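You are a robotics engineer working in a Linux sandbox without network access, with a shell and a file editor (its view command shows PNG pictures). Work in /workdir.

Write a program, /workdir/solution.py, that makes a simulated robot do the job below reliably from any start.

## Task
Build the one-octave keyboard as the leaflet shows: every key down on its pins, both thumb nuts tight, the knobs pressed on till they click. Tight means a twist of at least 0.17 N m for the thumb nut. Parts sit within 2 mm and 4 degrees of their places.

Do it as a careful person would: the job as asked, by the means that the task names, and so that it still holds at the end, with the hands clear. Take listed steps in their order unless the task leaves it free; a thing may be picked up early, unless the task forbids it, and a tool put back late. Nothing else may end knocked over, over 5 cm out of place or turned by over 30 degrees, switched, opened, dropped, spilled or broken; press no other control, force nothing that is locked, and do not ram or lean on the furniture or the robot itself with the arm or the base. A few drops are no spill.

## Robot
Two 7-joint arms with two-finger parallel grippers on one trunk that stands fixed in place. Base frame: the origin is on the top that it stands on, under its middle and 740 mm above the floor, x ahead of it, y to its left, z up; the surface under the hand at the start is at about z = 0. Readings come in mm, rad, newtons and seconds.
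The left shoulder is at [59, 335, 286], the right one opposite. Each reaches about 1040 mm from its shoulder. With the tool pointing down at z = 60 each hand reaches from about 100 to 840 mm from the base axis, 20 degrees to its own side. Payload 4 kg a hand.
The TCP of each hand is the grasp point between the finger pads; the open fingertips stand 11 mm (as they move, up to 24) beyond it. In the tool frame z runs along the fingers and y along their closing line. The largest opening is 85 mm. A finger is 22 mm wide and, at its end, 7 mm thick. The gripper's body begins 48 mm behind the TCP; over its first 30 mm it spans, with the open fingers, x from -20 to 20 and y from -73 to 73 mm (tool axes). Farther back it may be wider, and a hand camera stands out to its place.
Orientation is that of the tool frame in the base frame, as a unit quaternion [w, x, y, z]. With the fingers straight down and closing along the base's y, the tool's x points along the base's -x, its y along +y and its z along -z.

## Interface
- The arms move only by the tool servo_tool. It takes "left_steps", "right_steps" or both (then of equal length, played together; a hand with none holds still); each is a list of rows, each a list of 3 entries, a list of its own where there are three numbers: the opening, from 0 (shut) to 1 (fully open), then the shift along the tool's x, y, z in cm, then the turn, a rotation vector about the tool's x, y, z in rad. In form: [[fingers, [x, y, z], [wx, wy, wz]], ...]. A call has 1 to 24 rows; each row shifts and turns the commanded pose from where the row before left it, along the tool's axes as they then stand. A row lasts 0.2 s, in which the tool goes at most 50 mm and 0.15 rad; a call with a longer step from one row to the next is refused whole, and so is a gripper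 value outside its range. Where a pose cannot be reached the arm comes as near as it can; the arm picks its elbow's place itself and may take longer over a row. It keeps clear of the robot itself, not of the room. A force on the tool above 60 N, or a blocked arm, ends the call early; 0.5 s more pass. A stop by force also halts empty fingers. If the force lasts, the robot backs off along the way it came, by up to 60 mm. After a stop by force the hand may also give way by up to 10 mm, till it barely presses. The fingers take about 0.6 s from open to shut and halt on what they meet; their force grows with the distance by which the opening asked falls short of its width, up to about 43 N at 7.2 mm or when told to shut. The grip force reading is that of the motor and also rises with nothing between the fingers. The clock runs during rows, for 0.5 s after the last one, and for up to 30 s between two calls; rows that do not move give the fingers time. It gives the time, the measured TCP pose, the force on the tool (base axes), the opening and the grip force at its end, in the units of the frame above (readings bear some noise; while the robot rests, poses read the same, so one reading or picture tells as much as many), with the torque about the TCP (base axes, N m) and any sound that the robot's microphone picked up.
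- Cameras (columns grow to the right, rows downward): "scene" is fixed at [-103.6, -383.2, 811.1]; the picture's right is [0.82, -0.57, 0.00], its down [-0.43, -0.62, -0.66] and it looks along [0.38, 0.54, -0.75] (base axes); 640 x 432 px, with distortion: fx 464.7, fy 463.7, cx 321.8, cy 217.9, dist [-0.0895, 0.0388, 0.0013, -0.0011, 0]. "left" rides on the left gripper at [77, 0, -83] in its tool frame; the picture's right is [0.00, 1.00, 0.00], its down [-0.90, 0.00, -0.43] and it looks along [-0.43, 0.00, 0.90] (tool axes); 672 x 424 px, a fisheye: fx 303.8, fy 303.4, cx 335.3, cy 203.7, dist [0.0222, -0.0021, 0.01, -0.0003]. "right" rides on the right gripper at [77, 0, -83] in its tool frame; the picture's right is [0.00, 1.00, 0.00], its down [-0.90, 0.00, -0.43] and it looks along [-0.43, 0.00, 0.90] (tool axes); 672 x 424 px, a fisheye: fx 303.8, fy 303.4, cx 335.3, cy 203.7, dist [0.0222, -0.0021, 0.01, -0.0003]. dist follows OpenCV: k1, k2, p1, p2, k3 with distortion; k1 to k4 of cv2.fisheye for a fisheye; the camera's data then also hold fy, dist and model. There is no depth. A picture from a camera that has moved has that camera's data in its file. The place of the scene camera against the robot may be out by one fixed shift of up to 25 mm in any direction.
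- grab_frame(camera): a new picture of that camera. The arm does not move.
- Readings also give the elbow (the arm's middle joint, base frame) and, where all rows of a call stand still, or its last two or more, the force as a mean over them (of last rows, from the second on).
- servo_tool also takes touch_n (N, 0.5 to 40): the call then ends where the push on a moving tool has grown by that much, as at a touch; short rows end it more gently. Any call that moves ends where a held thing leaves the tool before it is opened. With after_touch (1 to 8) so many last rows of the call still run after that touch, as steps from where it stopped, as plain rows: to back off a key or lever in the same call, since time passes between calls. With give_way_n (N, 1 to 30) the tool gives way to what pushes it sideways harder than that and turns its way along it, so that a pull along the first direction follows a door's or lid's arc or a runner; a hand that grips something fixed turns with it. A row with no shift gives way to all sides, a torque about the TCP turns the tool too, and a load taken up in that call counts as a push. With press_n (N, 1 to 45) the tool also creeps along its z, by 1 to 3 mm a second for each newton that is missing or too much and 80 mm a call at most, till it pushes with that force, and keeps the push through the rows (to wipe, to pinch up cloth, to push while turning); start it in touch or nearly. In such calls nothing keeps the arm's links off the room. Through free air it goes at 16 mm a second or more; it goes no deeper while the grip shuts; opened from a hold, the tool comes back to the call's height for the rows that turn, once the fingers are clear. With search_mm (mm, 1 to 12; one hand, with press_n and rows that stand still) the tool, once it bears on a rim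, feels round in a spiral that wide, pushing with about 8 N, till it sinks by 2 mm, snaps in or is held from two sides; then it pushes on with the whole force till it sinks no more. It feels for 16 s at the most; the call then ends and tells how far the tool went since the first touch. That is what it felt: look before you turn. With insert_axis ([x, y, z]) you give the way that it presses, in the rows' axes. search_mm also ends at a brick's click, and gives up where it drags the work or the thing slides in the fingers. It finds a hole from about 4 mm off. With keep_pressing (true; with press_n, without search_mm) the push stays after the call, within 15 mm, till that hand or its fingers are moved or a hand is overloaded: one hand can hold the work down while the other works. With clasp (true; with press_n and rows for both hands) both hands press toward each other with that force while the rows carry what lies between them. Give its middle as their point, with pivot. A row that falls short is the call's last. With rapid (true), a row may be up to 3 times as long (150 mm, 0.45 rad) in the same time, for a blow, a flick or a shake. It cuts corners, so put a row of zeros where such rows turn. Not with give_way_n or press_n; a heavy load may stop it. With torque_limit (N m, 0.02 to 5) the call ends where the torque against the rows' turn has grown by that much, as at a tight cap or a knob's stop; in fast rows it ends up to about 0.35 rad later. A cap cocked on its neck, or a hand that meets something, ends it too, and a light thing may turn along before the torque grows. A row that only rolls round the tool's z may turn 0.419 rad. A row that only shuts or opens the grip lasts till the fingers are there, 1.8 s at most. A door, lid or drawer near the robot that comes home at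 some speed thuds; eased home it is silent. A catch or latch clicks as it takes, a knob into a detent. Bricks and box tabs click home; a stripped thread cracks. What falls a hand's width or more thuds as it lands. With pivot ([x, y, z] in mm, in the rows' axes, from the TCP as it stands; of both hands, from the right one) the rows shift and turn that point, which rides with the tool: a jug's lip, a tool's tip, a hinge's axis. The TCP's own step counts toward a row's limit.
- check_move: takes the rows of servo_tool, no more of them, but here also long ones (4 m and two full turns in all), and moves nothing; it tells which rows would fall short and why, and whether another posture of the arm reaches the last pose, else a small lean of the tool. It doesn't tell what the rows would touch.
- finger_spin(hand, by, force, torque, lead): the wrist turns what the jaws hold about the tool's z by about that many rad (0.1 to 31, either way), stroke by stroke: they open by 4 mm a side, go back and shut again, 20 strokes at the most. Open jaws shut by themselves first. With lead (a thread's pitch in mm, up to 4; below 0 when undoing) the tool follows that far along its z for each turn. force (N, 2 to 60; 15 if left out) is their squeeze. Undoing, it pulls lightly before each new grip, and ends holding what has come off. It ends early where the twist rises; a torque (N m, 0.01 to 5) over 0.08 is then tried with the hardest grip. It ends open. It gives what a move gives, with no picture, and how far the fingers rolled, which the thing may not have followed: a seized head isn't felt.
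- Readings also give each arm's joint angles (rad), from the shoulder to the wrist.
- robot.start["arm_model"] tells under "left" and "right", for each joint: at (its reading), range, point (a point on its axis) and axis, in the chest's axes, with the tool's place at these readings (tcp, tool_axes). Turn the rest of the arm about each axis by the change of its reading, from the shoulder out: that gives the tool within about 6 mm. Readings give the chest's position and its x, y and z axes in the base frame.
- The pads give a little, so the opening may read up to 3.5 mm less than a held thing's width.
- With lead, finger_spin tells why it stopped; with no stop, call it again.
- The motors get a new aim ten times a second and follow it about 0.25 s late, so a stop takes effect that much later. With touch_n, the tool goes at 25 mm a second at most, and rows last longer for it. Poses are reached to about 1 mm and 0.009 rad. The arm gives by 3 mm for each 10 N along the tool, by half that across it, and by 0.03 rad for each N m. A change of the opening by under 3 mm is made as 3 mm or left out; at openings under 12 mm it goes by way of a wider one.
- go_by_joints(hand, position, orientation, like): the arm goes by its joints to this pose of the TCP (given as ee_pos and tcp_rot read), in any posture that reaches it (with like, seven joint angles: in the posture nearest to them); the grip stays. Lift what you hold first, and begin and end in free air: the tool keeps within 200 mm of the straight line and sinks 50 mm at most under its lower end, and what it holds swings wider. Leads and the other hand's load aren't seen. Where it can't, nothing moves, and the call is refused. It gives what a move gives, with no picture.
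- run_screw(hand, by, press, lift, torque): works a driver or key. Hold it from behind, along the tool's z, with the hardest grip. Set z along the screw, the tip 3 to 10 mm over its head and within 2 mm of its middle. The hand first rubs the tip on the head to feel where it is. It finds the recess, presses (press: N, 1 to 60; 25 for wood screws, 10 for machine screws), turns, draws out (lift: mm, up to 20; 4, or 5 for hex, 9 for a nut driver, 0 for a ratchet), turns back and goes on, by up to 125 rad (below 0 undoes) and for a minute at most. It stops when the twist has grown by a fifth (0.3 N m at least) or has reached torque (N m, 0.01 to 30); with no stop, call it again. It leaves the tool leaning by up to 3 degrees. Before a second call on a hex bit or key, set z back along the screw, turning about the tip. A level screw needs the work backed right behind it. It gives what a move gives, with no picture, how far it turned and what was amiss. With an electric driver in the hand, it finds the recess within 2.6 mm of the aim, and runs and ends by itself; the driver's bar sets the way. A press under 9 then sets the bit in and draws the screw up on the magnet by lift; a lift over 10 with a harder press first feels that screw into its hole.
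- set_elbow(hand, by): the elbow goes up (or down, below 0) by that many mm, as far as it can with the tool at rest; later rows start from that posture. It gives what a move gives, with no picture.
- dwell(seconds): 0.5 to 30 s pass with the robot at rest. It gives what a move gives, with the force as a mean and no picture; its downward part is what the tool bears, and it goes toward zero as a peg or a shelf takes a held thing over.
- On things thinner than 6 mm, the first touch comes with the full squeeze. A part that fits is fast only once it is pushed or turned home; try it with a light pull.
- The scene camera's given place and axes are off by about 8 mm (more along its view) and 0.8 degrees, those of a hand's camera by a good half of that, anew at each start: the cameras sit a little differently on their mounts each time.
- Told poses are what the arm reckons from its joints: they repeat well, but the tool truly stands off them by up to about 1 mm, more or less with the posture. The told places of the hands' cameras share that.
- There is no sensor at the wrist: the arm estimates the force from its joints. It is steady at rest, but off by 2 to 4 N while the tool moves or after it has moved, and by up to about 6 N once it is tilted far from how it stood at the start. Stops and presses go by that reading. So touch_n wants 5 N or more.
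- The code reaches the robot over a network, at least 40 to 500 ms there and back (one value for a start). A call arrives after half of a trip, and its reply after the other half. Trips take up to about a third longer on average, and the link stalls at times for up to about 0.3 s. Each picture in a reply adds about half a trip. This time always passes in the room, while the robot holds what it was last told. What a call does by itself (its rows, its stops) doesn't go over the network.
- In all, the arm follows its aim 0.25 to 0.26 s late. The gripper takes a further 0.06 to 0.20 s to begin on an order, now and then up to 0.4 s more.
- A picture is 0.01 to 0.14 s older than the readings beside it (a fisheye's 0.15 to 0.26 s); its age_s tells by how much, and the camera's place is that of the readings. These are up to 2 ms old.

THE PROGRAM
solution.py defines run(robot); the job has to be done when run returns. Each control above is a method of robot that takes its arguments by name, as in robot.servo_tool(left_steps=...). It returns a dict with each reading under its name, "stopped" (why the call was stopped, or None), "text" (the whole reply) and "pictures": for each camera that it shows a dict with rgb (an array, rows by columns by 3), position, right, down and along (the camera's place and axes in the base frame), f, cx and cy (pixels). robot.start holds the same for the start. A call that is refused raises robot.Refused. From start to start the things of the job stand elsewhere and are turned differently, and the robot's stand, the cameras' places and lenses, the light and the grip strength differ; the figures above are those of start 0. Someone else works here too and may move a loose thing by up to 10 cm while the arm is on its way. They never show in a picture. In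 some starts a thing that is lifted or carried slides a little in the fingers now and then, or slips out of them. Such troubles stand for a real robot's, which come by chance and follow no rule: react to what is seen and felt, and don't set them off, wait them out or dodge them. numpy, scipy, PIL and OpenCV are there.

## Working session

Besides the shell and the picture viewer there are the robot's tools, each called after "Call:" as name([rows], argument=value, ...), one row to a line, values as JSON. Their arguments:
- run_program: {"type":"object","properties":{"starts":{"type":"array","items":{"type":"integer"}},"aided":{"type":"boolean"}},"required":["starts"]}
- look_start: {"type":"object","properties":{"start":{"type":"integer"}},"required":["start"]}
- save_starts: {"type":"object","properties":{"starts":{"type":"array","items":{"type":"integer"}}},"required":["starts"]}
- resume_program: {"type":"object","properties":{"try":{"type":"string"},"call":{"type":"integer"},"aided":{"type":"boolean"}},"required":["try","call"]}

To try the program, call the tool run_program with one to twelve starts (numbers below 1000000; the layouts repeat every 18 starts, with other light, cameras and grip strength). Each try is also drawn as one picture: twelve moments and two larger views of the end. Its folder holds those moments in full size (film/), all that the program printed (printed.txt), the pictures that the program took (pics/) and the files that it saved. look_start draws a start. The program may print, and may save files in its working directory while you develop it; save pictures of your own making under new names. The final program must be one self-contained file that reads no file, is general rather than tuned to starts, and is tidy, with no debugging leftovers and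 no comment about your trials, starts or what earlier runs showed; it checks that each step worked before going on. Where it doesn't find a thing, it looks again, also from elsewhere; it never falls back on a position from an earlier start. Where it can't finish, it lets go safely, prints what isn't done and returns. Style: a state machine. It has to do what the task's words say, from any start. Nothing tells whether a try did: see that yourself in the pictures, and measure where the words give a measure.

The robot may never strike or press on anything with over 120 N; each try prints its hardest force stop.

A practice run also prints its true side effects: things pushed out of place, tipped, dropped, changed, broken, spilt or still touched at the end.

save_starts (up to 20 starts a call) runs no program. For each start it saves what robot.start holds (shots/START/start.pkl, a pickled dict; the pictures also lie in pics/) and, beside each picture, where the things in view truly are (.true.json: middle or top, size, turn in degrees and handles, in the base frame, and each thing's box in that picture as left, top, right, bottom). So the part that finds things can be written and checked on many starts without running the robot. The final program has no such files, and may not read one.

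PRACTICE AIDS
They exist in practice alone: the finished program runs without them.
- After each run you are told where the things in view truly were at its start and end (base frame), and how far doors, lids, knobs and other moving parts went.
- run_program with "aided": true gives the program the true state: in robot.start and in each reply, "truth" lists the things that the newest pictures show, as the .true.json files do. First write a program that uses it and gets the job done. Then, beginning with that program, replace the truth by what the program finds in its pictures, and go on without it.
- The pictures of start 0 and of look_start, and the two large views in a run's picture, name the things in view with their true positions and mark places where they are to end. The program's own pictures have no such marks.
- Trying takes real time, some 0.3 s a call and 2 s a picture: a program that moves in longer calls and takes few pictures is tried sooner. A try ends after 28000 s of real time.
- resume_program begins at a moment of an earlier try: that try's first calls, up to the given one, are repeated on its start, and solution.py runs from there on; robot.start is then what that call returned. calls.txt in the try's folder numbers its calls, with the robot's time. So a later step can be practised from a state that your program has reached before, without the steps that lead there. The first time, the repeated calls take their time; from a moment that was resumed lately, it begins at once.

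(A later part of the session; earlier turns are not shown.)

Call:
run_program(starts=[20,29,9,13,12,1,3,7,8,11], aided=true)

```text
start 20: the program ran to its end; ended at 1463 s after 846 calls; force stops 0; side effects: none; picture: runs/019_start20/film.png
truly, at the start (base frame, mm): keyboard case middle [212.0, -410.0, 30.0], turned 94.0 degrees; white piano key middle [378.0, -482.0, 8.0], turned -164.0 degrees; white piano key middle [311.0, -250.0, 8.0], turned -74.0 degrees; white piano key middle [144.0, -161.0, 8.0], turned 120.0 degrees; white piano key middle [332.0, -718.0, 8.0], turned -113.0 degrees; white piano key middle [303.0, -592.0, 8.0], turned -89.0 degrees; white piano key middle [304.0, -189.0, 8.0], turned -91.0 degrees; white piano key middle [143.0, -683.0, 8.0], turned 175.0 degrees; white piano key middle [375.0, -60.0, 8.0], turned -5.0 degrees; black piano key middle [374.0, -347.0, 14.0], turned -69.0 degrees; black piano key middle [448.0, -234.0, 14.0], turned -80.0 degrees; black piano key middle [439.0, -151.0, 14.0], turned -86.0 degrees; black piano key middle [501.0, -43.0, 14.0], turned -170.0 degrees; black piano key middle [451.0, -117.0, 14.0], turned -93.0 degrees; top panel middle [482.0, -406.0, 16.0], turned -92.0 degrees; thumb nut middle [610.0, -719.0, 7.0], turned 116.0 degrees
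truly, at the end (base frame, mm): keyboard case middle [212.0, -410.0, 30.0], turned 94.0 degrees; white piano key middle [235.0, -491.0, 25.0], turned 93.0 degrees; white piano key middle [240.0, -348.0, 31.0], turned 122.0 degrees; white piano key middle [233.0, -444.0, 25.0], turned 93.0 degrees; white piano key middle [231.0, -420.0, 25.0], turned 93.0 degrees; white piano key middle [234.0, -467.0, 25.0], turned 94.0 degrees; white piano key middle [230.0, -397.0, 25.0], turned 94.0 degrees; white piano key middle [143.0, -683.0, 8.0], turned 175.0 degrees; white piano key middle [375.0, -60.0, 8.0], turned -5.0 degrees; black piano key middle [374.0, -347.0, 14.0], turned -69.0 degrees; black piano key middle [448.0, -234.0, 14.0], turned -80.0 degrees; top panel middle [482.0, -406.0, 16.0], turned -92.0 degrees; thumb nut middle [610.0, -719.0, 7.0], turned 116.0 degrees; thumb nut middle [362.0, -643.0, 7.0], turned -78.0 degrees; orange knob middle [484.0, -590.0, 9.0], turned 134.0 degrees; orange knob middle [236.0, -654.0, 9.0], turned 161.0 degrees
white key G: it slipped from the fingers
white key A: it slipped from the fingers
white key A: out of reach
white key A: out of reach
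white key A: out of reach
white key A: out of reach
white key A: out of reach
white key A: out of reach
white key A: out of reach
white key A: out of reach
white key A: out of reach
white key A: out of reach
white key A: out of reach
white key A: out of reach
white key A: out of reach
white key A: out of reach
white key A: out of reach
white key A: out of reach
Not done: white key A, white key B, white key C', black key C#, black key D#, black key F#, black key G#, black key A#, panel, left thumb nut, right thumb nut, pitch knob, tone knob, level knob

start 29: the program ran to its end; ended at 1979 s after 887 calls; force stops 0; side effects: none; picture: runs/019_start29/film.png
truly, at the start (base frame, mm): keyboard case middle [254.0, -57.0, 30.0], turned -1.0 degrees; white piano key middle [326.0, -221.0, 8.0], turned -96.0 degrees; white piano key middle [307.0, 130.0, 8.0], turned -89.0 degrees; white piano key middle [198.0, 244.0, 8.0], turned 88.0 degrees; white piano key middle [312.0, -342.0, 8.0], turned -99.0 degrees; white piano key middle [308.0, -176.0, 8.0], turned -90.0 degrees; white piano key middle [384.0, 289.0, 8.0], turned 93.0 degrees; white piano key middle [356.0, -281.0, 8.0], turned -96.0 degrees; white piano key middle [309.0, 187.0, 8.0], turned -90.0 degrees; black piano key middle [469.0, 175.0, 14.0], turned -94.0 degrees; black piano key middle [183.0, 112.0, 14.0], turned 42.0 degrees; black piano key middle [341.0, 237.0, 14.0], turned -72.0 degrees; black piano key middle [588.0, 228.0, 14.0], turned 43.0 degrees; black piano key middle [416.0, 82.0, 14.0], turned -17.0 degrees; top panel middle [480.0, -20.0, 16.0], turned -90.0 degrees; thumb nut middle [285.0, 67.0, 7.0], turned 45.0 degrees
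truly, at the end (base frame, mm): keyboard case middle [253.0, -57.0, 30.0], turned -1.0 degrees; white piano key middle [171.0, -73.0, 25.0], turned -1.0 degrees; white piano key middle [289.0, -75.0, 25.0], turned -1.0 degrees; white piano key middle [312.0, -76.0, 25.0], turned -1.0 degrees; white piano key middle [241.0, -75.0, 25.0], turned -1.0 degrees; white piano key middle [265.0, -75.0, 25.0], turned -1.0 degrees; white piano key middle [194.0, -74.0, 25.0], turned -1.0 degrees; white piano key middle [218.0, -74.0, 25.0], turned 0.0 degrees; white piano key middle [335.0, -75.0, 25.0], turned -1.0 degrees; black piano key middle [254.0, -51.0, 31.0], turned -1.0 degrees; black piano key middle [277.0, -52.0, 31.0], turned -1.0 degrees; black piano key middle [207.0, -51.0, 31.0], turned 0.0 degrees; black piano key middle [300.0, -52.0, 31.0], turned -1.0 degrees; black piano key middle [183.0, -51.0, 31.0], turned -1.0 degrees; top panel middle [254.0, -2.0, 41.0], turned -1.0 degrees; thumb nut middle [158.0, 9.0, 54.0], turned -29.0 degrees
white key C': it slipped from the fingers
black key D#: it slipped from the fingers
black key D#: set down, to be gripped anew
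black key D#: set down, to be gripped anew
black key G#: it slipped from the fingers
black key G#: it slipped from the fingers
black key G#: set down, to be gripped anew
black key G#: it slipped from the fingers
black key A#: set down, to be gripped anew
level knob: it slipped from the fingers

start 9: the program ran to its end; ended at 1635 s after 830 calls; force stops 0; side effects: none; picture: runs/019_start9/film.png
truly, at the start (base frame, mm): keyboard case middle [275.0, -19.0, 30.0], turned -10.0 degrees; white piano key middle [207.0, -237.0, 8.0], turned -88.0 degrees; white piano key middle [266.0, 130.0, 8.0], turned -102.0 degrees; white piano key middle [486.0, 268.0, 8.0], turned -170.0 degrees; white piano key middle [302.0, -345.0, 8.0], turned -99.0 degrees; white piano key middle [266.0, -180.0, 8.0], turned -90.0 degrees; white piano key middle [420.0, 386.0, 8.0], turned 75.0 degrees; white piano key middle [282.0, -289.0, 8.0], turned -89.0 degrees; white piano key middle [309.0, 187.0, 8.0], turned -90.0 degrees; black piano key middle [435.0, 144.0, 14.0], turned -90.0 degrees; black piano key middle [448.0, 179.0, 14.0], turned -90.0 degrees; black piano key middle [422.0, 249.0, 14.0], turned -163.0 degrees; black piano key middle [154.0, 155.0, 14.0], turned 136.0 degrees; black piano key middle [283.0, 246.0, 14.0], turned -121.0 degrees; top panel middle [459.0, -60.0, 16.0], turned -92.0 degrees; thumb nut middle [531.0, -308.0, 7.0], turned 89.0 degrees
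truly, at the end (base frame, mm): keyboard case middle [275.0, -19.0, 30.0], turned -10.0 degrees; white piano key middle [261.0, -34.0, 25.0], turned -11.0 degrees; white piano key middle [284.0, -39.0, 25.0], turned -10.0 degrees; white piano key middle [330.0, -47.0, 25.0], turned -10.0 degrees; white piano key middle [192.0, -22.0, 25.0], turned -10.0 degrees; white piano key middle [215.0, -26.0, 25.0], turned -10.0 degrees; white piano key middle [307.0, -43.0, 25.0], turned -10.0 degrees; white piano key middle [238.0, -30.0, 25.0], turned -10.0 degrees; white piano key middle [354.0, -51.0, 25.0], turned -10.0 degrees; black piano key middle [230.0, -5.0, 31.0], turned -10.0 degrees; black piano key middle [276.0, -14.0, 31.0], turned -10.0 degrees; black piano key middle [207.0, -1.0, 31.0], turned -10.0 degrees; black piano key middle [323.0, -22.0, 31.0], turned -11.0 degrees; black piano key middle [300.0, -18.0, 31.0], turned -10.0 degrees; top panel middle [285.0, 36.0, 41.0], turned -10.0 degrees; thumb nut middle [193.0, 62.0, 54.0], turned 135.0 degrees
white key C: something is in the way of the fingers
white key C: no longer where it was
white key A: the fingers did not get it
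white key A: set down, to be gripped anew
black key C#: it slipped from the fingers
black key A#: it slipped from the fingers
tone knob: it slipped from the fingers
tone knob: set down, to be gripped anew
tone knob: set down, to be gripped anew
tone knob: set down, to be gripped anew

start 13: the program ran to its end; ended at 1402 s after 886 calls; force stops 0; side effects: none; picture: runs/019_start13/film.png
truly, at the start (base frame, mm): keyboard case middle [309.0, -19.0, 30.0], turned 96.0 degrees; white piano key middle [456.0, -240.0, 8.0], turned 174.0 degrees; white piano key middle [321.0, 132.0, 8.0], turned -85.0 degrees; white piano key middle [349.0, 299.0, 8.0], turned 84.0 degrees; white piano key middle [329.0, -353.0, 8.0], turned -92.0 degrees; white piano key middle [301.0, -173.0, 8.0], turned -94.0 degrees; white piano key middle [320.0, 249.0, 8.0], turned -90.0 degrees; white piano key middle [286.0, -279.0, 8.0], turned -89.0 degrees; white piano key middle [84.0, 109.0, 8.0], turned 131.0 degrees; black piano key middle [422.0, 369.0, 14.0], turned 67.0 degrees; black piano key middle [567.0, 267.0, 14.0], turned -35.0 degrees; black piano key middle [381.0, 188.0, 14.0], turned -115.0 degrees; black piano key middle [459.0, 246.0, 14.0], turned -72.0 degrees; black piano key middle [506.0, 361.0, 14.0], turned -162.0 degrees; top panel middle [480.0, -20.0, 16.0], turned -90.0 degrees; thumb nut middle [303.0, -230.0, 7.0], turned 144.0 degrees
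truly, at the end (base frame, mm): keyboard case middle [309.0, -19.0, 30.0], turned 96.0 degrees; white piano key middle [335.0, -99.0, 25.0], turned 95.0 degrees; white piano key middle [324.0, 18.0, 25.0], turned 96.0 degrees; white piano key middle [330.0, -52.0, 25.0], turned 96.0 degrees; white piano key middle [328.0, -29.0, 25.0], turned 96.0 degrees; white piano key middle [325.0, -6.0, 25.0], turned 96.0 degrees; white piano key middle [332.0, -76.0, 25.0], turned 96.0 degrees; white piano key middle [321.0, 42.0, 25.0], turned 96.0 degrees; white piano key middle [319.0, 65.0, 25.0], turned 96.0 degrees; black piano key middle [301.0, 4.0, 31.0], turned 96.0 degrees; black piano key middle [304.0, -19.0, 31.0], turned 95.0 degrees; black piano key middle [308.0, -66.0, 31.0], turned 96.0 degrees; black piano key middle [311.0, -90.0, 31.0], turned 96.0 degrees; black piano key middle [417.0, 282.0, 6.0], turned 37.0 degrees; thumb nut middle [303.0, -230.0, 7.0], turned 144.0 degrees; thumb nut middle [178.0, -159.0, 7.0], turned 74.0 degrees
white key C: the fingers did not get it
white key F: set down, to be gripped anew
black key C#: it slipped from the fingers
black key C#: set down, to be gripped anew
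black key C#: set down, to be gripped anew
black key F#: it slipped from the fingers
black key F#: set down, to be gripped anew
black key F#: set down, to be gripped anew
black key A#: it slipped from the fingers
black key A#: set down, to be gripped anew
black key A#: set down, to be gripped anew
black key A#: set down, to be gripped anew
black key A#: set down, to be gripped anew
black key A#: set down, to be gripped anew
black key A#: set down, to be gripped anew
black key A#: set down, to be gripped anew
black key A#: set down, to be gripped anew
black key A#: set down, to be gripped anew
black key A#: set down, to be gripped anew
black key A#: set down, to be gripped anew
black key A#: set down, to be gripped anew
black key A#: set down, to be gripped anew
black key A#: set down, to be gripped anew
black key A#: set down, to be gripped anew
black key A#: set down, to be gripped anew
Not done: black key A#, panel, left thumb nut, right thumb nut, pitch knob, tone knob, level knob

start 12: the program ran to its end; ended at 1562 s after 901 calls; force stops 0; side effects: none; picture: runs/019_start12/film.png
truly, at the start (base frame, mm): keyboard case middle [280.0, 30.0, 30.0], turned -90.0 degrees; white piano key middle [196.0, -188.0, 8.0], turned -89.0 degrees; white piano key middle [306.0, 174.0, 8.0], turned -88.0 degrees; white piano key middle [200.0, 359.0, 8.0], turned -72.0 degrees; white piano key middle [332.0, -275.0, 8.0], turned -85.0 degrees; white piano key middle [228.0, -129.0, 8.0], turned -83.0 degrees; white piano key middle [255.0, 285.0, 8.0], turned -92.0 degrees; white piano key middle [254.0, -228.0, 8.0], turned -89.0 degrees; white piano key middle [269.0, 216.0, 8.0], turned -87.0 degrees; black piano key middle [131.0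, 188.0, 14.0], turned -2.0 degrees; black piano key middle [430.0, 196.0, 14.0], turned -97.0 degrees; black piano key middle [436.0, 359.0, 14.0], turned -51.0 degrees; black piano key middle [505.0, 285.0, 14.0], turned -111.0 degrees; black piano key middle [341.0, 376.0, 14.0], turned 39.0 degrees; top panel middle [438.0, 51.0, 16.0], turned -92.0 degrees; thumb nut middle [350.0, -207.0, 7.0], turned 4.0 degrees
truly, at the end (base frame, mm): keyboard case middle [280.0, 30.0, 30.0], turned -90.0 degrees; white piano key middle [263.0, 42.0, 25.0], turned -90.0 degrees; white piano key middle [261.0, 89.0, 25.0], turned -90.0 degrees; white piano key middle [200.0, 359.0, 8.0], turned -72.0 degrees; white piano key middle [262.0, 112.0, 25.0], turned -90.0 degrees; white piano key middle [244.0, -41.0, 30.0], turned -82.0 degrees; white piano key middle [262.0, 18.0, 25.0], turned -90.0 degrees; white piano key middle [263.0, 65.0, 25.0], turned -90.0 degrees; white piano key middle [269.0, 216.0, 8.0], turned -87.0 degrees; black piano key middle [131.0, 188.0, 14.0], turned -2.0 degrees; black piano key middle [430.0, 196.0, 14.0], turned -97.0 degrees; black piano key middle [436.0, 359.0, 14.0], turned -51.0 degrees; black piano key middle [505.0, 285.0, 14.0], turned -111.0 degrees; black piano key middle [341.0, 376.0, 14.0], turned 39.0 degrees; top panel middle [438.0, 51.0, 16.0], turned -92.0 degrees; thumb nut middle [350.0, -207.0, 7.0], turned 4.0 degrees
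white key D: it slipped from the fingers
white key F: it slipped from the fingers
white key F: something is in the way of the fingers
white key F: no longer where it was
white key A: out of reach
white key A: out of reach
white key A: out of reach
white key A: out of reach
white key A: out of reach
white key A: out of reach
white key A: out of reach
white key A: out of reach
white key A: out of reach
white key A: out of reach
white key A: out of reach
white key A: out of reach
white key A: out of reach
white key A: out of reach
white key A: out of reach
white key A: out of reach
white key A: out of reach
Not done: white key A, white key B, white key C', black key C#, black key D#, black key F#, black key G#, black key A#, panel, left thumb nut, right thumb nut, pitch knob, tone knob, level knob

start 1: the program ran to its end; ended at 1485 s after 717 calls; force stops 0; side effects: none; picture: runs/019_start1/film.png
truly, at the start (base frame, mm): keyboard case middle [330.0, 80.0, 30.0], turned -90.0 degrees; white piano key middle [388.0, -84.0, 8.0], turned 115.0 degrees; white piano key middle [160.0, 211.0, 8.0], turned 92.0 degrees; white piano key middle [159.0, 400.0, 8.0], turned -97.0 degrees; white piano key middle [269.0, -238.0, 8.0], turned -94.0 degrees; white piano key middle [148.0, -6.0, 8.0], turned -71.0 degrees; white piano key middle [317.0, 350.0, 8.0], turned -84.0 degrees; white piano key middle [180.0, -158.0, 8.0], turned -92.0 degrees; white piano key middle [232.0, 270.0, 8.0], turned -83.0 degrees; black piano key middle [591.0, 359.0, 14.0], turned -106.0 degrees; black piano key middle [448.0, 253.0, 14.0], turned 76.0 degrees; black piano key middle [579.0, 429.0, 14.0], turned 63.0 degrees; black piano key middle [400.0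, 448.0, 14.0], turned -151.0 degrees; black piano key middle [475.0, 352.0, 14.0], turned -157.0 degrees; top panel middle [487.0, 82.0, 16.0], turned -91.0 degrees; thumb nut middle [593.0, -215.0, 7.0], turned 10.0 degrees
truly, at the end (base frame, mm): keyboard case middle [330.0, 80.0, 30.0], turned -90.0 degrees; white piano key middle [313.0, 162.0, 25.0], turned -90.0 degrees; white piano key middle [313.0, 45.0, 25.0], turned -90.0 degrees; white piano key middle [313.0, 21.0, 25.0], turned -90.0 degrees; white piano key middle [312.0, 92.0, 25.0], turned -90.0 degrees; white piano key middle [312.0, 68.0, 25.0], turned -90.0 degrees; white piano key middle [313.0, 139.0, 25.0], turned -90.0 degrees; white piano key middle [313.0, 115.0, 25.0], turned -90.0 degrees; white piano key middle [313.0, -2.0, 25.0], turned -90.0 degrees; black piano key middle [335.0, 57.0, 31.0], turned -90.0 degrees; black piano key middle [335.0, 151.0, 31.0], turned -90.0 degrees; black piano key middle [336.0, 33.0, 31.0], turned -90.0 degrees; black piano key middle [335.0, 80.0, 31.0], turned -90.0 degrees; black piano key middle [335.0, 127.0, 31.0], turned -90.0 degrees; top panel middle [385.0, 81.0, 41.0], turned -90.0 degrees; thumb nut middle [394.0, 176.0, 54.0], turned -141.0 degrees
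black key G#: it slipped from the fingers
black key A#: set down, to be gripped anew
tone knob: it slipped from the fingers

start 3: the program ran to its end; ended at 1544 s after 703 calls; force stops 0; side effects: none; picture: runs/019_start3/film.png
truly, at the start (base frame, mm): keyboard case middle [213.0, 114.0, 30.0], turned 5.0 degrees; white piano key middle [322.0, -126.0, 8.0], turned -94.0 degrees; white piano key middle [184.0, 351.0, 8.0], turned 162.0 degrees; white piano key middle [440.0, 463.0, 8.0], turned 54.0 degrees; white piano key middle [133.0, -221.0, 8.0], turned -110.0 degrees; white piano key middle [300.0, -13.0, 8.0], turned -89.0 degrees; white piano key middle [299.0, 305.0, 8.0], turned -94.0 degrees; white piano key middle [323.0, -205.0, 8.0], turned -67.0 degrees; white piano key middle [369.0, 255.0, 8.0], turned -85.0 degrees; black piano key middle [384.0, 62.0, 14.0], turned 3.0 degrees; black piano key middle [289.0, 397.0, 14.0], turned 120.0 degrees; black piano key middle [479.0, 245.0, 14.0], turned -37.0 degrees; black piano key middle [427.0, 322.0, 14.0], turned -102.0 degrees; black piano key middle [489.0, 389.0, 14.0], turned -92.0 degrees; top panel middle [480.0, 80.0, 16.0], turned -90.0 degrees; thumb nut middle [437.0, -321.0, 7.0], turned 46.0 degrees
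truly, at the end (base frame, mm): keyboard case middle [212.0, 115.0, 30.0], turned 5.0 degrees; white piano key middle [132.0, 90.0, 25.0], turned 5.0 degrees; white piano key middle [249.0, 101.0, 25.0], turned 5.0 degrees; white piano key middle [273.0, 102.0, 25.0], turned 5.0 degrees; white piano key middle [202.0, 97.0, 25.0], turned 5.0 degrees; white piano key middle [156.0, 93.0, 25.0], turned 5.0 degrees; white piano key middle [226.0, 99.0, 25.0], turned 5.0 degrees; white piano key middle [179.0, 95.0, 25.0], turned 5.0 degrees; white piano key middle [296.0, 104.0, 25.0], turned 5.0 degrees; black piano key middle [142.0, 115.0, 31.0], turned 5.0 degrees; black piano key middle [212.0, 120.0, 31.0], turned 5.0 degrees; black piano key middle [165.0, 117.0, 31.0], turned 5.0 degrees; black piano key middle [259.0, 124.0, 31.0], turned 5.0 degrees; black piano key middle [235.0, 122.0, 31.0], turned 5.0 degrees; top panel middle [208.0, 170.0, 41.0], turned 5.0 degrees; thumb nut middle [111.0, 171.0, 54.0], turned 25.0 degrees
white key F: set down, to be gripped anew
white key A: set down, to be gripped anew

start 7: the program ran to its end; ended at 1288 s after 653 calls; force stops 0; side effects: none; picture: runs/019_start7/film.png
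truly, at the start (base frame, mm): keyboard case middle [338.0, 33.0, 30.0], turned -93.0 degrees; white piano key middle [402.0, -184.0, 8.0], turned 94.0 degrees; white piano key middle [318.0, 219.0, 8.0], turned -97.0 degrees; white piano key middle [308.0, 371.0, 8.0], turned -102.0 degrees; white piano key middle [380.0, -296.0, 8.0], turned -81.0 degrees; white piano key middle [172.0, -6.0, 8.0], turned 178.0 degrees; white piano key middle [324.0, 285.0, 8.0], turned -86.0 degrees; white piano key middle [300.0, -234.0, 8.0], turned 90.0 degrees; white piano key middle [152.0, 139.0, 8.0], turned 20.0 degrees; black piano key middle [567.0, 311.0, 14.0], turned -32.0 degrees; black piano key middle [443.0, 220.0, 14.0], turned -121.0 degrees; black piano key middle [441.0, 399.0, 14.0], turned -173.0 degrees; black piano key middle [464.0, 311.0, 14.0], turned -102.0 degrees; black piano key middle [514.0, 391.0, 14.0], turned -2.0 degrees; top panel middle [480.0, 30.0, 16.0], turned -90.0 degrees; thumb nut middle [301.0, -143.0, 7.0], turned -60.0 degrees
truly, at the end (base frame, mm): keyboard case middle [338.0, 33.0, 30.0], turned -92.0 degrees; white piano key middle [324.0, 116.0, 25.0], turned -93.0 degrees; white piano key middle [323.0, 92.0, 25.0], turned -92.0 degrees; white piano key middle [318.0, -25.0, 25.0], turned -92.0 degrees; white piano key middle [321.0, 46.0, 25.0], turned -93.0 degrees; white piano key middle [319.0, -2.0, 25.0], turned -92.0 degrees; white piano key middle [320.0, 22.0, 25.0], turned -92.0 degrees; white piano key middle [321.0, 69.0, 25.0], turned -92.0 degrees; white piano key middle [317.0, -49.0, 25.0], turned -92.0 degrees; black piano key middle [341.0, -14.0, 31.0], turned -92.0 degrees; black piano key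 middle [346.0, 103.0, 31.0], turned -92.0 degrees; black piano key middle [344.0, 33.0, 31.0], turned -92.0 degrees; black piano key middle [345.0, 80.0, 31.0], turned -92.0 degrees; black piano key middle [343.0, 9.0, 31.0], turned -93.0 degrees; top panel middle [393.0, 31.0, 41.0], turned -92.0 degrees; thumb nut middle [406.0, 126.0, 54.0], turned -55.0 degrees
white key F: set down, to be gripped anew

start 8: the program ran to its end; ended at 1454 s after 686 calls; force stops 0; side effects: none; picture: runs/019_start8/film.png
truly, at the start (base frame, mm): keyboard case middle [281.0, -41.0, 30.0], turned -93.0 degrees; white piano key middle [385.0, -342.0, 8.0], turned 180.0 degrees; white piano key middle [203.0, 110.0, 8.0], turned -89.0 degrees; white piano key middle [298.0, 318.0, 8.0], turned -92.0 degrees; white piano key middle [64.0, -129.0, 8.0], turned 172.0 degrees; white piano key middle [134.0, 18.0, 8.0], turned -23.0 degrees; white piano key middle [262.0, 259.0, 8.0], turned -90.0 degrees; white piano key middle [194.0, -287.0, 8.0], turned -90.0 degrees; white piano key middle [275.0, 164.0, 8.0], turned -90.0 degrees; black piano key middle [371.0, 384.0, 14.0], turned -65.0 degrees; black piano key middle [427.0, 193.0, 14.0], turned 80.0 degrees; black piano key middle [502.0, 249.0, 14.0], turned -17.0 degrees; black piano key middle [54.0, 141.0, 14.0], turned -28.0 degrees; black piano key middle [424.0, 270.0, 14.0], turned 69.0 degrees; top panel middle [439.0, 26.0, 16.0], turned -91.0 degrees; thumb nut middle [212.0, -202.0, 7.0], turned -51.0 degrees
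truly, at the end (base frame, mm): keyboard case middle [282.0, -40.0, 30.0], turned -94.0 degrees; white piano key middle [269.0, 43.0, 25.0], turned -94.0 degrees; white piano key middle [268.0, 19.0, 25.0], turned -93.0 degrees; white piano key middle [266.0, -4.0, 25.0], turned -94.0 degrees; white piano key middle [265.0, -27.0, 25.0], turned -94.0 degrees; white piano key middle [264.0, -51.0, 25.0], turned -94.0 degrees; white piano key middle [263.0, -74.0, 25.0], turned -94.0 degrees; white piano key middle [261.0, -98.0, 25.0], turned -94.0 degrees; white piano key middle [260.0, -121.0, 25.0], turned -93.0 degrees; black piano key middle [284.0, -87.0, 31.0], turned -94.0 degrees; black piano key middle [288.0, -41.0, 31.0], turned -94.0 degrees; black piano key middle [290.0, 6.0, 31.0], turned -94.0 degrees; black piano key middle [286.0, -64.0, 31.0], turned -94.0 degrees; black piano key middle [292.0, 30.0, 31.0], turned -94.0 degrees; top panel middle [338.0, -43.0, 41.0], turned -93.0 degrees; thumb nut middle [340.0, -140.0, 54.0], turned -78.0 degrees
white key F: set down, to be gripped anew

start 11: the program ran to its end; ended at 1292 s after 660 calls; force stops 0; side effects: none; picture: runs/019_start11/film.png
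truly, at the start (base frame, mm): keyboard case middle [254.0, -57.0, 30.0], turned -1.0 degrees; white piano key middle [326.0, -221.0, 8.0], turned -96.0 degrees; white piano key middle [307.0, 130.0, 8.0], turned -89.0 degrees; white piano key middle [198.0, 244.0, 8.0], turned 88.0 degrees; white piano key middle [312.0, -342.0, 8.0], turned -99.0 degrees; white piano key middle [308.0, -176.0, 8.0], turned -90.0 degrees; white piano key middle [384.0, 289.0, 8.0], turned 93.0 degrees; white piano key middle [356.0, -281.0, 8.0], turned -96.0 degrees; white piano key middle [309.0, 187.0, 8.0], turned -90.0 degrees; black piano key middle [469.0, 175.0, 14.0], turned -94.0 degrees; black piano key middle [183.0, 112.0, 14.0], turned 42.0 degrees; black piano key middle [341.0, 237.0, 14.0], turned -72.0 degrees; black piano key middle [588.0, 228.0, 14.0], turned 43.0 degrees; black piano key middle [416.0, 82.0, 14.0], turned -17.0 degrees; top panel middle [480.0, -20.0, 16.0], turned -90.0 degrees; thumb nut middle [286.0, 67.0, 7.0], turned 45.0 degrees
truly, at the end (base frame, mm): keyboard case middle [253.0, -57.0, 30.0], turned -1.0 degrees; white piano key middle [171.0, -74.0, 25.0], turned -1.0 degrees; white piano key middle [288.0, -76.0, 25.0], turned -1.0 degrees; white piano key middle [312.0, -76.0, 25.0], turned -1.0 degrees; white piano key middle [241.0, -75.0, 25.0], turned -1.0 degrees; white piano key middle [265.0, -75.0, 25.0], turned -1.0 degrees; white piano key middle [194.0, -74.0, 25.0], turned -1.0 degrees; white piano key middle [218.0, -74.0, 25.0], turned -1.0 degrees; white piano key middle [335.0, -76.0, 25.0], turned -1.0 degrees; black piano key middle [277.0, -52.0, 31.0], turned -1.0 degrees; black piano key middle [206.0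, -51.0, 31.0], turned -1.0 degrees; black piano key middle [253.0, -52.0, 31.0], turned -1.0 degrees; black piano key middle [300.0, -53.0, 31.0], turned -1.0 degrees; black piano key middle [183.0, -51.0, 31.0], turned -1.0 degrees; top panel middle [255.0, -2.0, 41.0], turned -1.0 degrees; thumb nut middle [158.0, 9.0, 54.0], turned 11.0 degrees
black key A#: set down, to be gripped anew
```

```bash
cd /workdir; cat dev/brief.sh; grep -n "!!" runs/019_start20/log.txt | head -8; grep -n "!!" runs/019_start12/log.txt | head -10;  grep -n "!!" runs/019_start13/log.txt | head -30
```

```text
#!/bin/bash
# brief.sh run [from-line] [to-line]: notes, looks and messages only
sed -n "${2:-1},${3:-99999}p" /workdir/runs/$1/log.txt | grep -E "^  >>|^!!|look v|^== (survey|search|take)|REFUSED|heard" | grep -v ">> things" | sed -e 's/^#\([0-9]*\) look v\([0-9]*\)/@v\2/' -e 's/J \[[^]]*\]//' -e 's/ real .*//' | tr -s ' ' | awk '/^@v/{printf "%s ",$0; next}{print}' | cut -c1-${W:-230}
254:!! HOOK drops at [ 287.83 -161.48   51.53] yaw -105.5 up [-0.23  0.09  0.97]
260:!! white key G: it slipped from the fingers
332:!! HOOK drops at [ 235.99 -346.3    70.85] yaw 109.1 up [ 0. -0.  1.]
338:!! white key A: it slipped from the fingers
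357:!! white key A: out of reach
403:!! white key A: out of reach
447:!! white key A: out of reach
492:!! white key A: out of reach
121:!! HOOK drops at [242.08 -42.53  71.05] yaw -85.0 up [0.   0.01 1.  ]
127:!! white key D: it slipped from the fingers
238:!! HOOK drops at [ 196.37 -187.45   70.12] yaw -88.6 up [0. 0. 1.]
244:!! white key F: it slipped from the fingers
266:!! white key F: something is in the way of the fingers
274:!! white key F: no longer where it was
377:!! white key A: out of reach
423:!! white key A: out of reach
469:!! white key A: out of reach
514:!! white key A: out of reach
78:!! white key C: the fingers did not get it
242:!! white key F: set down, to be gripped anew
473:!! HOOK drops at [344.47  91.61  82.44] yaw -154.4 up [ 0.09 -0.37  0.93]
479:!! black key C#: it slipped from the fingers
514:!! black key C#: set down, to be gripped anew
539:!! black key C#: set down, to be gripped anew
645:!! HOOK drops at [510.11 298.97  70.94] yaw -27.3 up [ 0. -0.  1.]
651:!! black key F#: it slipped from the fingers
683:!! black key F#: set down, to be gripped anew
706:!! black key F#: set down, to be gripped anew
804:!! HOOK drops at [479.74 338.07  42.15] yaw -155.8 up [0. 0. 1.]
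810:!! black key A#: it slipped from the fingers
845:!! black key A#: set down, to be gripped anew
870:!! black key A#: set down, to be gripped anew
895:!! black key A#: set down, to be gripped anew
920:!! black key A#: set down, to be gripped anew
945:!! black key A#: set down, to be gripped anew
970:!! black key A#: set down, to be gripped anew
995:!! black key A#: set down, to be gripped anew
1020:!! black key A#: set down, to be gripped anew
1045:!! black key A#: set down, to be gripped anew
1070:!! black key A#: set down, to be gripped anew
1095:!! black key A#: set down, to be gripped anew
1120:!! black key A#: set down, to be gripped anew
1144:!! black key A#: set down, to be gripped anew
1169:!! black key A#: set down, to be gripped anew
1194:!! black key A#: set down, to be gripped anew
1217:!! black key A#: set down, to be gripped anew
1220:!! Not done: black key A#, panel, left thumb nut, right thumb nut, pitch knob, tone knob, level knob
```

```bash
cd /workdir && cat src/g_plan.py
```

```text
# ---------------------------------------------------------------- planning

PITCHES = (0, 0.25, -0.25, 0.5, -0.5, 0.75, -0.75)
ROLLS = (0.2, -0.2, 0.36, -0.36)
STEEPEST = 1.1
LOOK_HEIGHT, HOVER_HEIGHT = 55.0, 5.0
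MIDDLE_OF_TABLE = vec(300, 0, 0)


# Boxes (tool frame) around the knuckles, the camera with its bracket, the box opposite to it and the wrist's housing.
HAND_FITTINGS = [((-12, -68, -78), (12, -55, -45)), ((-12, 55, -78), (12, 68, -45)), ((70, -18, -112), (101, 18, -79)),
                 ((40, -18, -125), (70, 18, -100)), ((-56, -18, -113), (-36, 18, -73)), ((40, -46, -167), (75, 46, -137))]


@lru_cache
def hand_points(gap):
    """Points (tool frame) that fill the gripper, its camera and the wrist."""
    spacings = (7, 9, 18, 24) * 2
    parts = [lattice(low + 1, high - 1, spacing) for (low, high), spacing in zip(hand_blocks(gap), spacings)]
    wrist = lattice((-45, -45, -WRIST_LENGTH), (45, 45, -130), 30)
    return np.vstack(parts + [lattice(low, high, 20) for low, high in HAND_FITTINGS] + [wrist[norm(wrist[:, :2]) < 50]])


def pinch(x, y, low, yaw, pitch, gap):
    """The tool pose that has the fingertips around this spot and no lower than low."""
    tool = hand_pose(0, 0, 0, yaw, pitch)
    corner = tool((11 * np.sign(pitch), 0, tip_reach(gap)))
    spot = tool((8 * np.sign(pitch), 0, tip_reach(gap)))
    return tool.shifted((x - spot[0], y - spot[1], low - corner[2]))


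class Room:
    """What stands on the table: a map of heights for unknown things, and the shapes of the known."""

    def __init__(self, heights=None):
        self.heights = height_map([]) if heights is None else heights
        self.widened = cv2.dilate(self.heights, disc(24))

    def adding(self, shape, pose):
        """The same with something unknown of this shape."""
        return Room(np.maximum(self.heights, height_map([(shape, pose)])))

    def crowding(self, points, known):
        """Grows with every point that lies in something, and a little with every one that comes near."""
        cost = sum(weight * (ramp(heights - points[:, 2], -2, 15) * (heights > 0)).sum()
                   for heights, weight in ((on_map(self.heights, points), 0.15), (on_map(self.widened, points), 0.03)))
        for shape, pose in known:
            half = np.ptp(shape.blocks, axis=(0, 1)) / 2
            middle = pose(shape.blocks.min(axis=(0, 1)) + half)
            near = (abs(points - middle) < abs(pose.R) @ half + 5).all(1)
            if near.any():
                depth = depth_in(shape, pose, points[near])
                cost += 0.5 * (depth > 0).sum() + 0.05 * ramp(depth, -4, 0).sum()
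        return cost

    def free_spots(self, known, near, count=8):
        """Places on the table with much room around them, toward the middle between the arms."""
        room = CELL * cv2.distanceTransform((self.heights + height_map(known) == 0).astype(np.uint8), cv2.DIST_L2, 5)
        worth = np.minimum(room, 110) - 0.05 * norm(GROUND - near) - 0.15 * norm(GROUND - MIDDLE_OF_TABLE)
        spots = []
        for _ in range(count):
            spots.append(GROUND.reshape(-1, 3)[worth.argmax()])
            worth[norm(GROUND - spots[-1]) < 80] = -math.inf
        return spots


def plan_route(arm, room, known, goal, goal_swing, body, height):
    """The least crowded way up, across and down for a body of points in the tool's frame."""
    start, swings = arm.tool, (arm.winding(), goal_swing)

    def attempt(level, leave, arrive):
        lifted = [arm.within_reach(pose.raised(level - pose.p[2])) if pose.p[2] < level - 3 else pose
                  for pose in (start, goal)]
        aside = [pose if shift is None else arm.within_reach(pose.shifted(shift))
                 for pose, shift in zip(lifted, (leave, arrive))]
        across = arm.path([lifted[0], *aside, lifted[1]], *swings, 1)
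        crowding = room.crowding(np.vstack([pose(body) for pose in across]) - (0, 0, 12), known)
        path = (arm.path([start, lifted[0]], swings[0], swings[0], 0) + across
                + arm.path([lifted[1], goal], swings[1], swings[1], 0))
        return crowding + 0.03 * len(path) + 0.004 * (level - height), crowding, (level, leave, arrive), path
    shifts = [reach * vec(math.cos(a), math.sin(a), 0) for reach in (70, 150) for a in (2.2, math.pi, -2.2)]
    best = attempt(height, None, None)
    for which, choices in ((0, height + vec(20, 40, 70, 110)), (1, shifts), (2, shifts), (0, height + vec(0, 20, 40, 70))):
        if best[1] > 0.05:
            tries = [attempt(*best[2][:which], choice, *best[2][which + 1:]) for choice in choices]
            best = min([best] + tries, key=lambda option: option[0])
    return best[3]


def strain(arm, tool):
    """How near a pose comes to the arm's limits; infinite beyond them."""
    span, swing, wrist = arm.span(tool), arm.swing(tool), tool.backed(WRIST_LENGTH).p[:2]
    to_other = norm(wrist - arm.shoulder[:2] * (1, -1))
    if (not (NEAREST < span < FARTHEST and -0.05 < swing < 5.85) or arm.polar(tool.p)[0] < 115 or to_other < 155
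            or any(norm(tool.p - other.p) < 30 and abs(tool.R - other.R).max() < 0.2 for other in arm.barred)):
        return math.inf
    down, bend = arm.bend(tool)
    to_trunk = norm(np.linspace(arm.shoulder[:2], wrist, 20)).min()
    return (ramp(span, NEAREST + 25, NEAREST) + ramp(span, FARTHEST - 30, FARTHEST) + 3 * ramp(to_other, 200, 155)
            + 3 * ramp(to_trunk, 85, 40) + 1.5 * ramp(abs(swing - 2.9), 2.5, 2.95) + 5 * ramp(down, 0.2, -0.1)
            + (4 * ramp(bend, 1.6, 1.85) if bend < 1.85 else math.inf))


def pointing_down(tool, gap):
    """Whether the hand is not too far tilted, and clear of the table."""
    return (tool.R[2, 2] < -math.cos(STEEPEST) and abs(tool.R[2, 1]) < 0.5
            and tool(hand_points(gap))[:, 2].min() > 1.2)


@dataclass(eq=False)
class Grasp:
    """One way to take a thing to its seat, or to another place on the table."""
    arm: Arm
    thing: Thing
    grip: Pose          # the tool in the thing's frame while it is held
    take: Pose          # the same before the fingers have closed and set the thing straight
    lying: Pose         # how the thing can be set down from this grip
    width: float
    opening: float
    cost: float
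    seat: Pose = None       # in the case's frame
    release: float = 0.0    # how high over the seat the fingers have to let go
    rest: Pose = None       # on the table


def grips_from_above(kind):
    """Grips of an upright part, each with its width, its cost and the way that it sets the part down."""
    yaws = np.arange(12) * math.pi / 6 if kind.round else vec(0, math.pi) + (1 - kind.across) * math.pi / 2
    for (rank, (x, y, low, width)), yaw, pitch in product(enumerate(kind.holds), yaws, PITCHES):
        cost = 0.3 * rank + (30 if kind is PANEL_KIND else 4) * abs(pitch)
        yield pinch(x, y, low, yaw, pitch, width), width, cost, Pose()


def grips_to_turn(thing):
    """The same for a part that lies wrong. The fingers go as deep as the table lets them before and after the turn."""
    kind, up = thing.kind, thing.pose.R[2]
    spins = math.atan2(up[1], up[0]) + np.arange(12) * math.pi / 6 if kind.round else (0,)
    rests = [(rest, turns) for rest, turns in zip(RESTS, kind.turns) if turns < thing.turns or rest is thing.rest]
    for (rank, (axis, spot, width)), (rest, turns), spin in product(enumerate(kind.pinches), rests, spins):
        frame = rot((0, 0, spin))
        rest = rest @ frame.T
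        if abs(frame[:, axis] @ rest[2]) > 0.1 or abs(frame[:, axis] @ up) > (0.25 if kind.round else 0.5):
            continue
        lying = Pose(Z * kind.drop(rest @ frame) - rest @ kind.middle * (1, 1, 0), rest)
        for way, pitch in product((-1, 1), np.arange(-8, 9) * math.pi / 24):
            closing = way * frame[:, axis]
            along = -rot(pitch * closing) @ rest[2]
            side, tip = np.cross(closing, along), spot + 7 * along
            for pose in (thing.pose, lying):
                upward = unit(pose.R[2] - closing * (closing @ pose.R[2]))
                tip = tip + upward * max(0, 2.2 + 11 * abs(side @ upward) + (width / 2 + 8) * abs(closing @ pose.R[2])
                                         - pose(tip)[2])
            grip = Pose(tip - tip_reach(width) * along, np.c_[side, closing, along])
            depth, slant = (tip - spot) @ along, 1 + max(along @ up, along @ rest[2])
            if depth > -4 and depth_in(kind.shape, Pose(), grip(hand_points(width + 1))).max() < 0:
                yield grip, width, 0.05 * rank + 0.02 * width + 0.2 * (7 - depth) + 3 * slant + 4 * turns, lying


def grasps(arm, thing, room, known):
    """The ways in which the arm can take the thing. Beside something tall, the hand leans away from it."""
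    kind, upright = thing.kind, thing.turns == 0
    known = known if upright else known + [(kind.shape, thing.pose)]

    def grasp(grip, width, cost, lying, roll):
        if upright:
            grip = grip.raised(np.clip(1.5 - (thing.pose @ grip)(hand_points(width))[:, 2].min(), 0, 3))
        tip = Pose(grip((0, 0, tip_reach(width) - 3)))
        take = tip @ Pose(R=rot(roll * unit(np.cross(Z, grip.R[:, 1])))) @ tip.inv() @ grip
        tool = thing.pose @ take
        cost += 5 * abs(roll) + strain(arm, tool)
        cost += 8 * sum(norm(take.twist_to(other) * (1, 1, 1, 40, 40, 40)) < 6 for other in thing.shunned)
        if cost < math.inf and pointing_down(tool, width):
            gaps = [(min(width + spare + round(10 * abs(roll)), FULL_OPENING), toll) for spare, toll in ((14, 0), (8, 0.4))]
            crowding, opening = min((room.crowding(tool(hand_points(gap)), known) + toll, gap) for gap, toll in gaps)
            return Grasp(arm, thing, grip, take, lying, width, opening, cost + crowding * (1 + len(thing.shunned)))
    grips = list(grips_from_above(kind) if upright else grips_to_turn(thing))
    ways = [way for grip in grips if (way := grasp(*grip, 0))]
    if upright and kind.across == 0 and min((way.cost for way in ways), default=9) > 1.5:
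        ways += [way for grip in grips for roll in ROLLS if (way := grasp(*grip, roll))]
    return ways


def seatings(grasp, seat, built, case, room, known):
    """The grasp with each way to set its thing on the seat (case frame)."""
    arm, kind = grasp.arm, grasp.thing.kind
    if grasp.thing.turns or (kind is NUT_KIND and norm(lean(grasp.grip)) > 0.01):
        return
    for turn in np.arange(8) * math.pi / 4 if kind.round else (0,):
        turned = seat @ Pose.flat(0, 0, 0, turn)
        tool = case @ turned @ grasp.grip
        cost = strain(arm, tool)
        if cost < math.inf:
            points = tool(hand_points(grasp.width + 4))
            low = points[points[:, 2] < 75]
            clear = [lift for lift in np.arange(0, kind.caught - 1, 1.0)
                     if max(depth_in(shape, case, low + (0, 0, lift)).max() for shape in (built, PINS)) < 0.3]
            if clear:
                cost += 0.05 * clear[0] + room.crowding(points + (0, 0, clear[0]), known)
                yield replace(grasp, seat=turned, release=clear[0], cost=grasp.cost + cost)


def stagings(grasp, spots, outlook, room, known):
    """The grasp with each way to set its thing down on a free spot; outlook tells what going on from there costs."""
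    arm, thing = grasp.arm, grasp.thing
    body = cargo_points(thing.kind, grasp.grip.inv(), grasp.opening)
    if pointing_down(grasp.lying @ grasp.grip, grasp.width):
        for spot, yaw in product(spots, np.arange(8) * math.pi / 4):
            goal = Pose.flat(*spot, yaw) @ grasp.lying
            tool = goal @ grasp.grip
            cost = strain(arm, tool) + 0.002 * norm(goal.p - thing.pose.p)
            if cost < math.inf and (cost := cost + outlook(grasp.lying, goal)) < math.inf:
                yield replace(grasp, rest=goal, cost=grasp.cost + cost + room.crowding(tool(body), known))


def drags(arms, thing, room, known):
    """How to draw a thing into the open with the shut fingertips on its top: the shift, and the arms and poses for it."""
    middle, half = thing.kind.middle, vec(*thing.kind.size) / 2
    body, halo = (thing.pose(middle + lattice(-half - margin, half + margin, 9)) for margin in (-1, 22))

    def hindrance(shift):
        swept = [body + share * shift for share in (0.1, 0.3, 0.6, 1)]
        return 0.01 * norm(shift) + 3 * room.crowding(np.vstack(swept), known) + room.crowding(halo + shift, known)

    def toil(way):
        arm, tool = way
        ends = tool, tool.shifted(shift)
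        return 2 * norm(lean(tool)) + sum(strain(arm, end) + room.crowding(end(hand_points(0)), known) for end in ends)
    shift = min((far * vec(math.cos(angle), math.sin(angle), 0)
                 for far, angle in product((30, 60, 100), np.arange(16) * math.pi / 8)), key=hindrance)
    tools = [pinch(*thing.pose(middle + half * thing.level), yaw, pitch, 0)
             for yaw, pitch in product(thing.pose.yaw + np.arange(8) * math.pi / 4, PITCHES[:5])]
    return shift, sorted(product(arms, tools), key=toil)


def least_cost(ways, pose, room, known):
    """What the cheapest of these grasps costs on a thing that lies so."""
    least = math.inf
    for way in ways:
        tool = pose @ way.grip
        if way.cost < least and (cost := way.cost + strain(way.arm, tool)) < least:
            least = min(least, cost + room.crowding(tool(hand_points(way.opening)), known))
    return least


def by_cost(ways):
    return sorted(ways, key=lambda way: way.cost)


def awkwardness(arms, case, steps):
    """How hard it is for the arms to reach these seats of a case that stands so."""
    def toil(step):
        least = 100
        for grip, _, cost, _ in sorted(grips_from_above(step.kind), key=lambda grip: grip[2]):
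            if cost < least and (cost == 0 or step.kind is not NUT_KIND):
                least = min(least, *(cost + strain(arm, case @ step.seat @ grip) for arm in arms))
        return least
    return sum(map(toil, steps))


def better_place(arms, case, steps, room, known):
    """Where the case had best be slid to, over free table and no farther than these steps need."""
    body = lattice((-117, -92, 3), (117, 92, 23), 10)

    def cost(goal):
        way, far = case.twist_to(goal), norm(goal.p - case.p)
        swept = np.vstack([case.nudged(way * share)(body) for share in np.linspace(1, 0, 1 + int(far / 50), False)])
        return awkwardness(arms, goal, steps) + 3 * room.crowding(swept, known) + 0.03 * far + 5 * abs(way[5])
    moves = product((25, 45, 80, 115, 150), np.arange(12) * math.pi / 6, (0, 0.2, -0.2))
    return min((case @ Pose.flat(far * math.cos(angle), far * math.sin(angle), 0, turn) for far, angle, turn in moves), key=cost)


def cargo_points(kind, held, gap):
    """The hand with what it holds."""
    return np.vstack([hand_points(gap)] + [held(lattice(low, high, 12)) for low, high in kind.shape.blocks])
```

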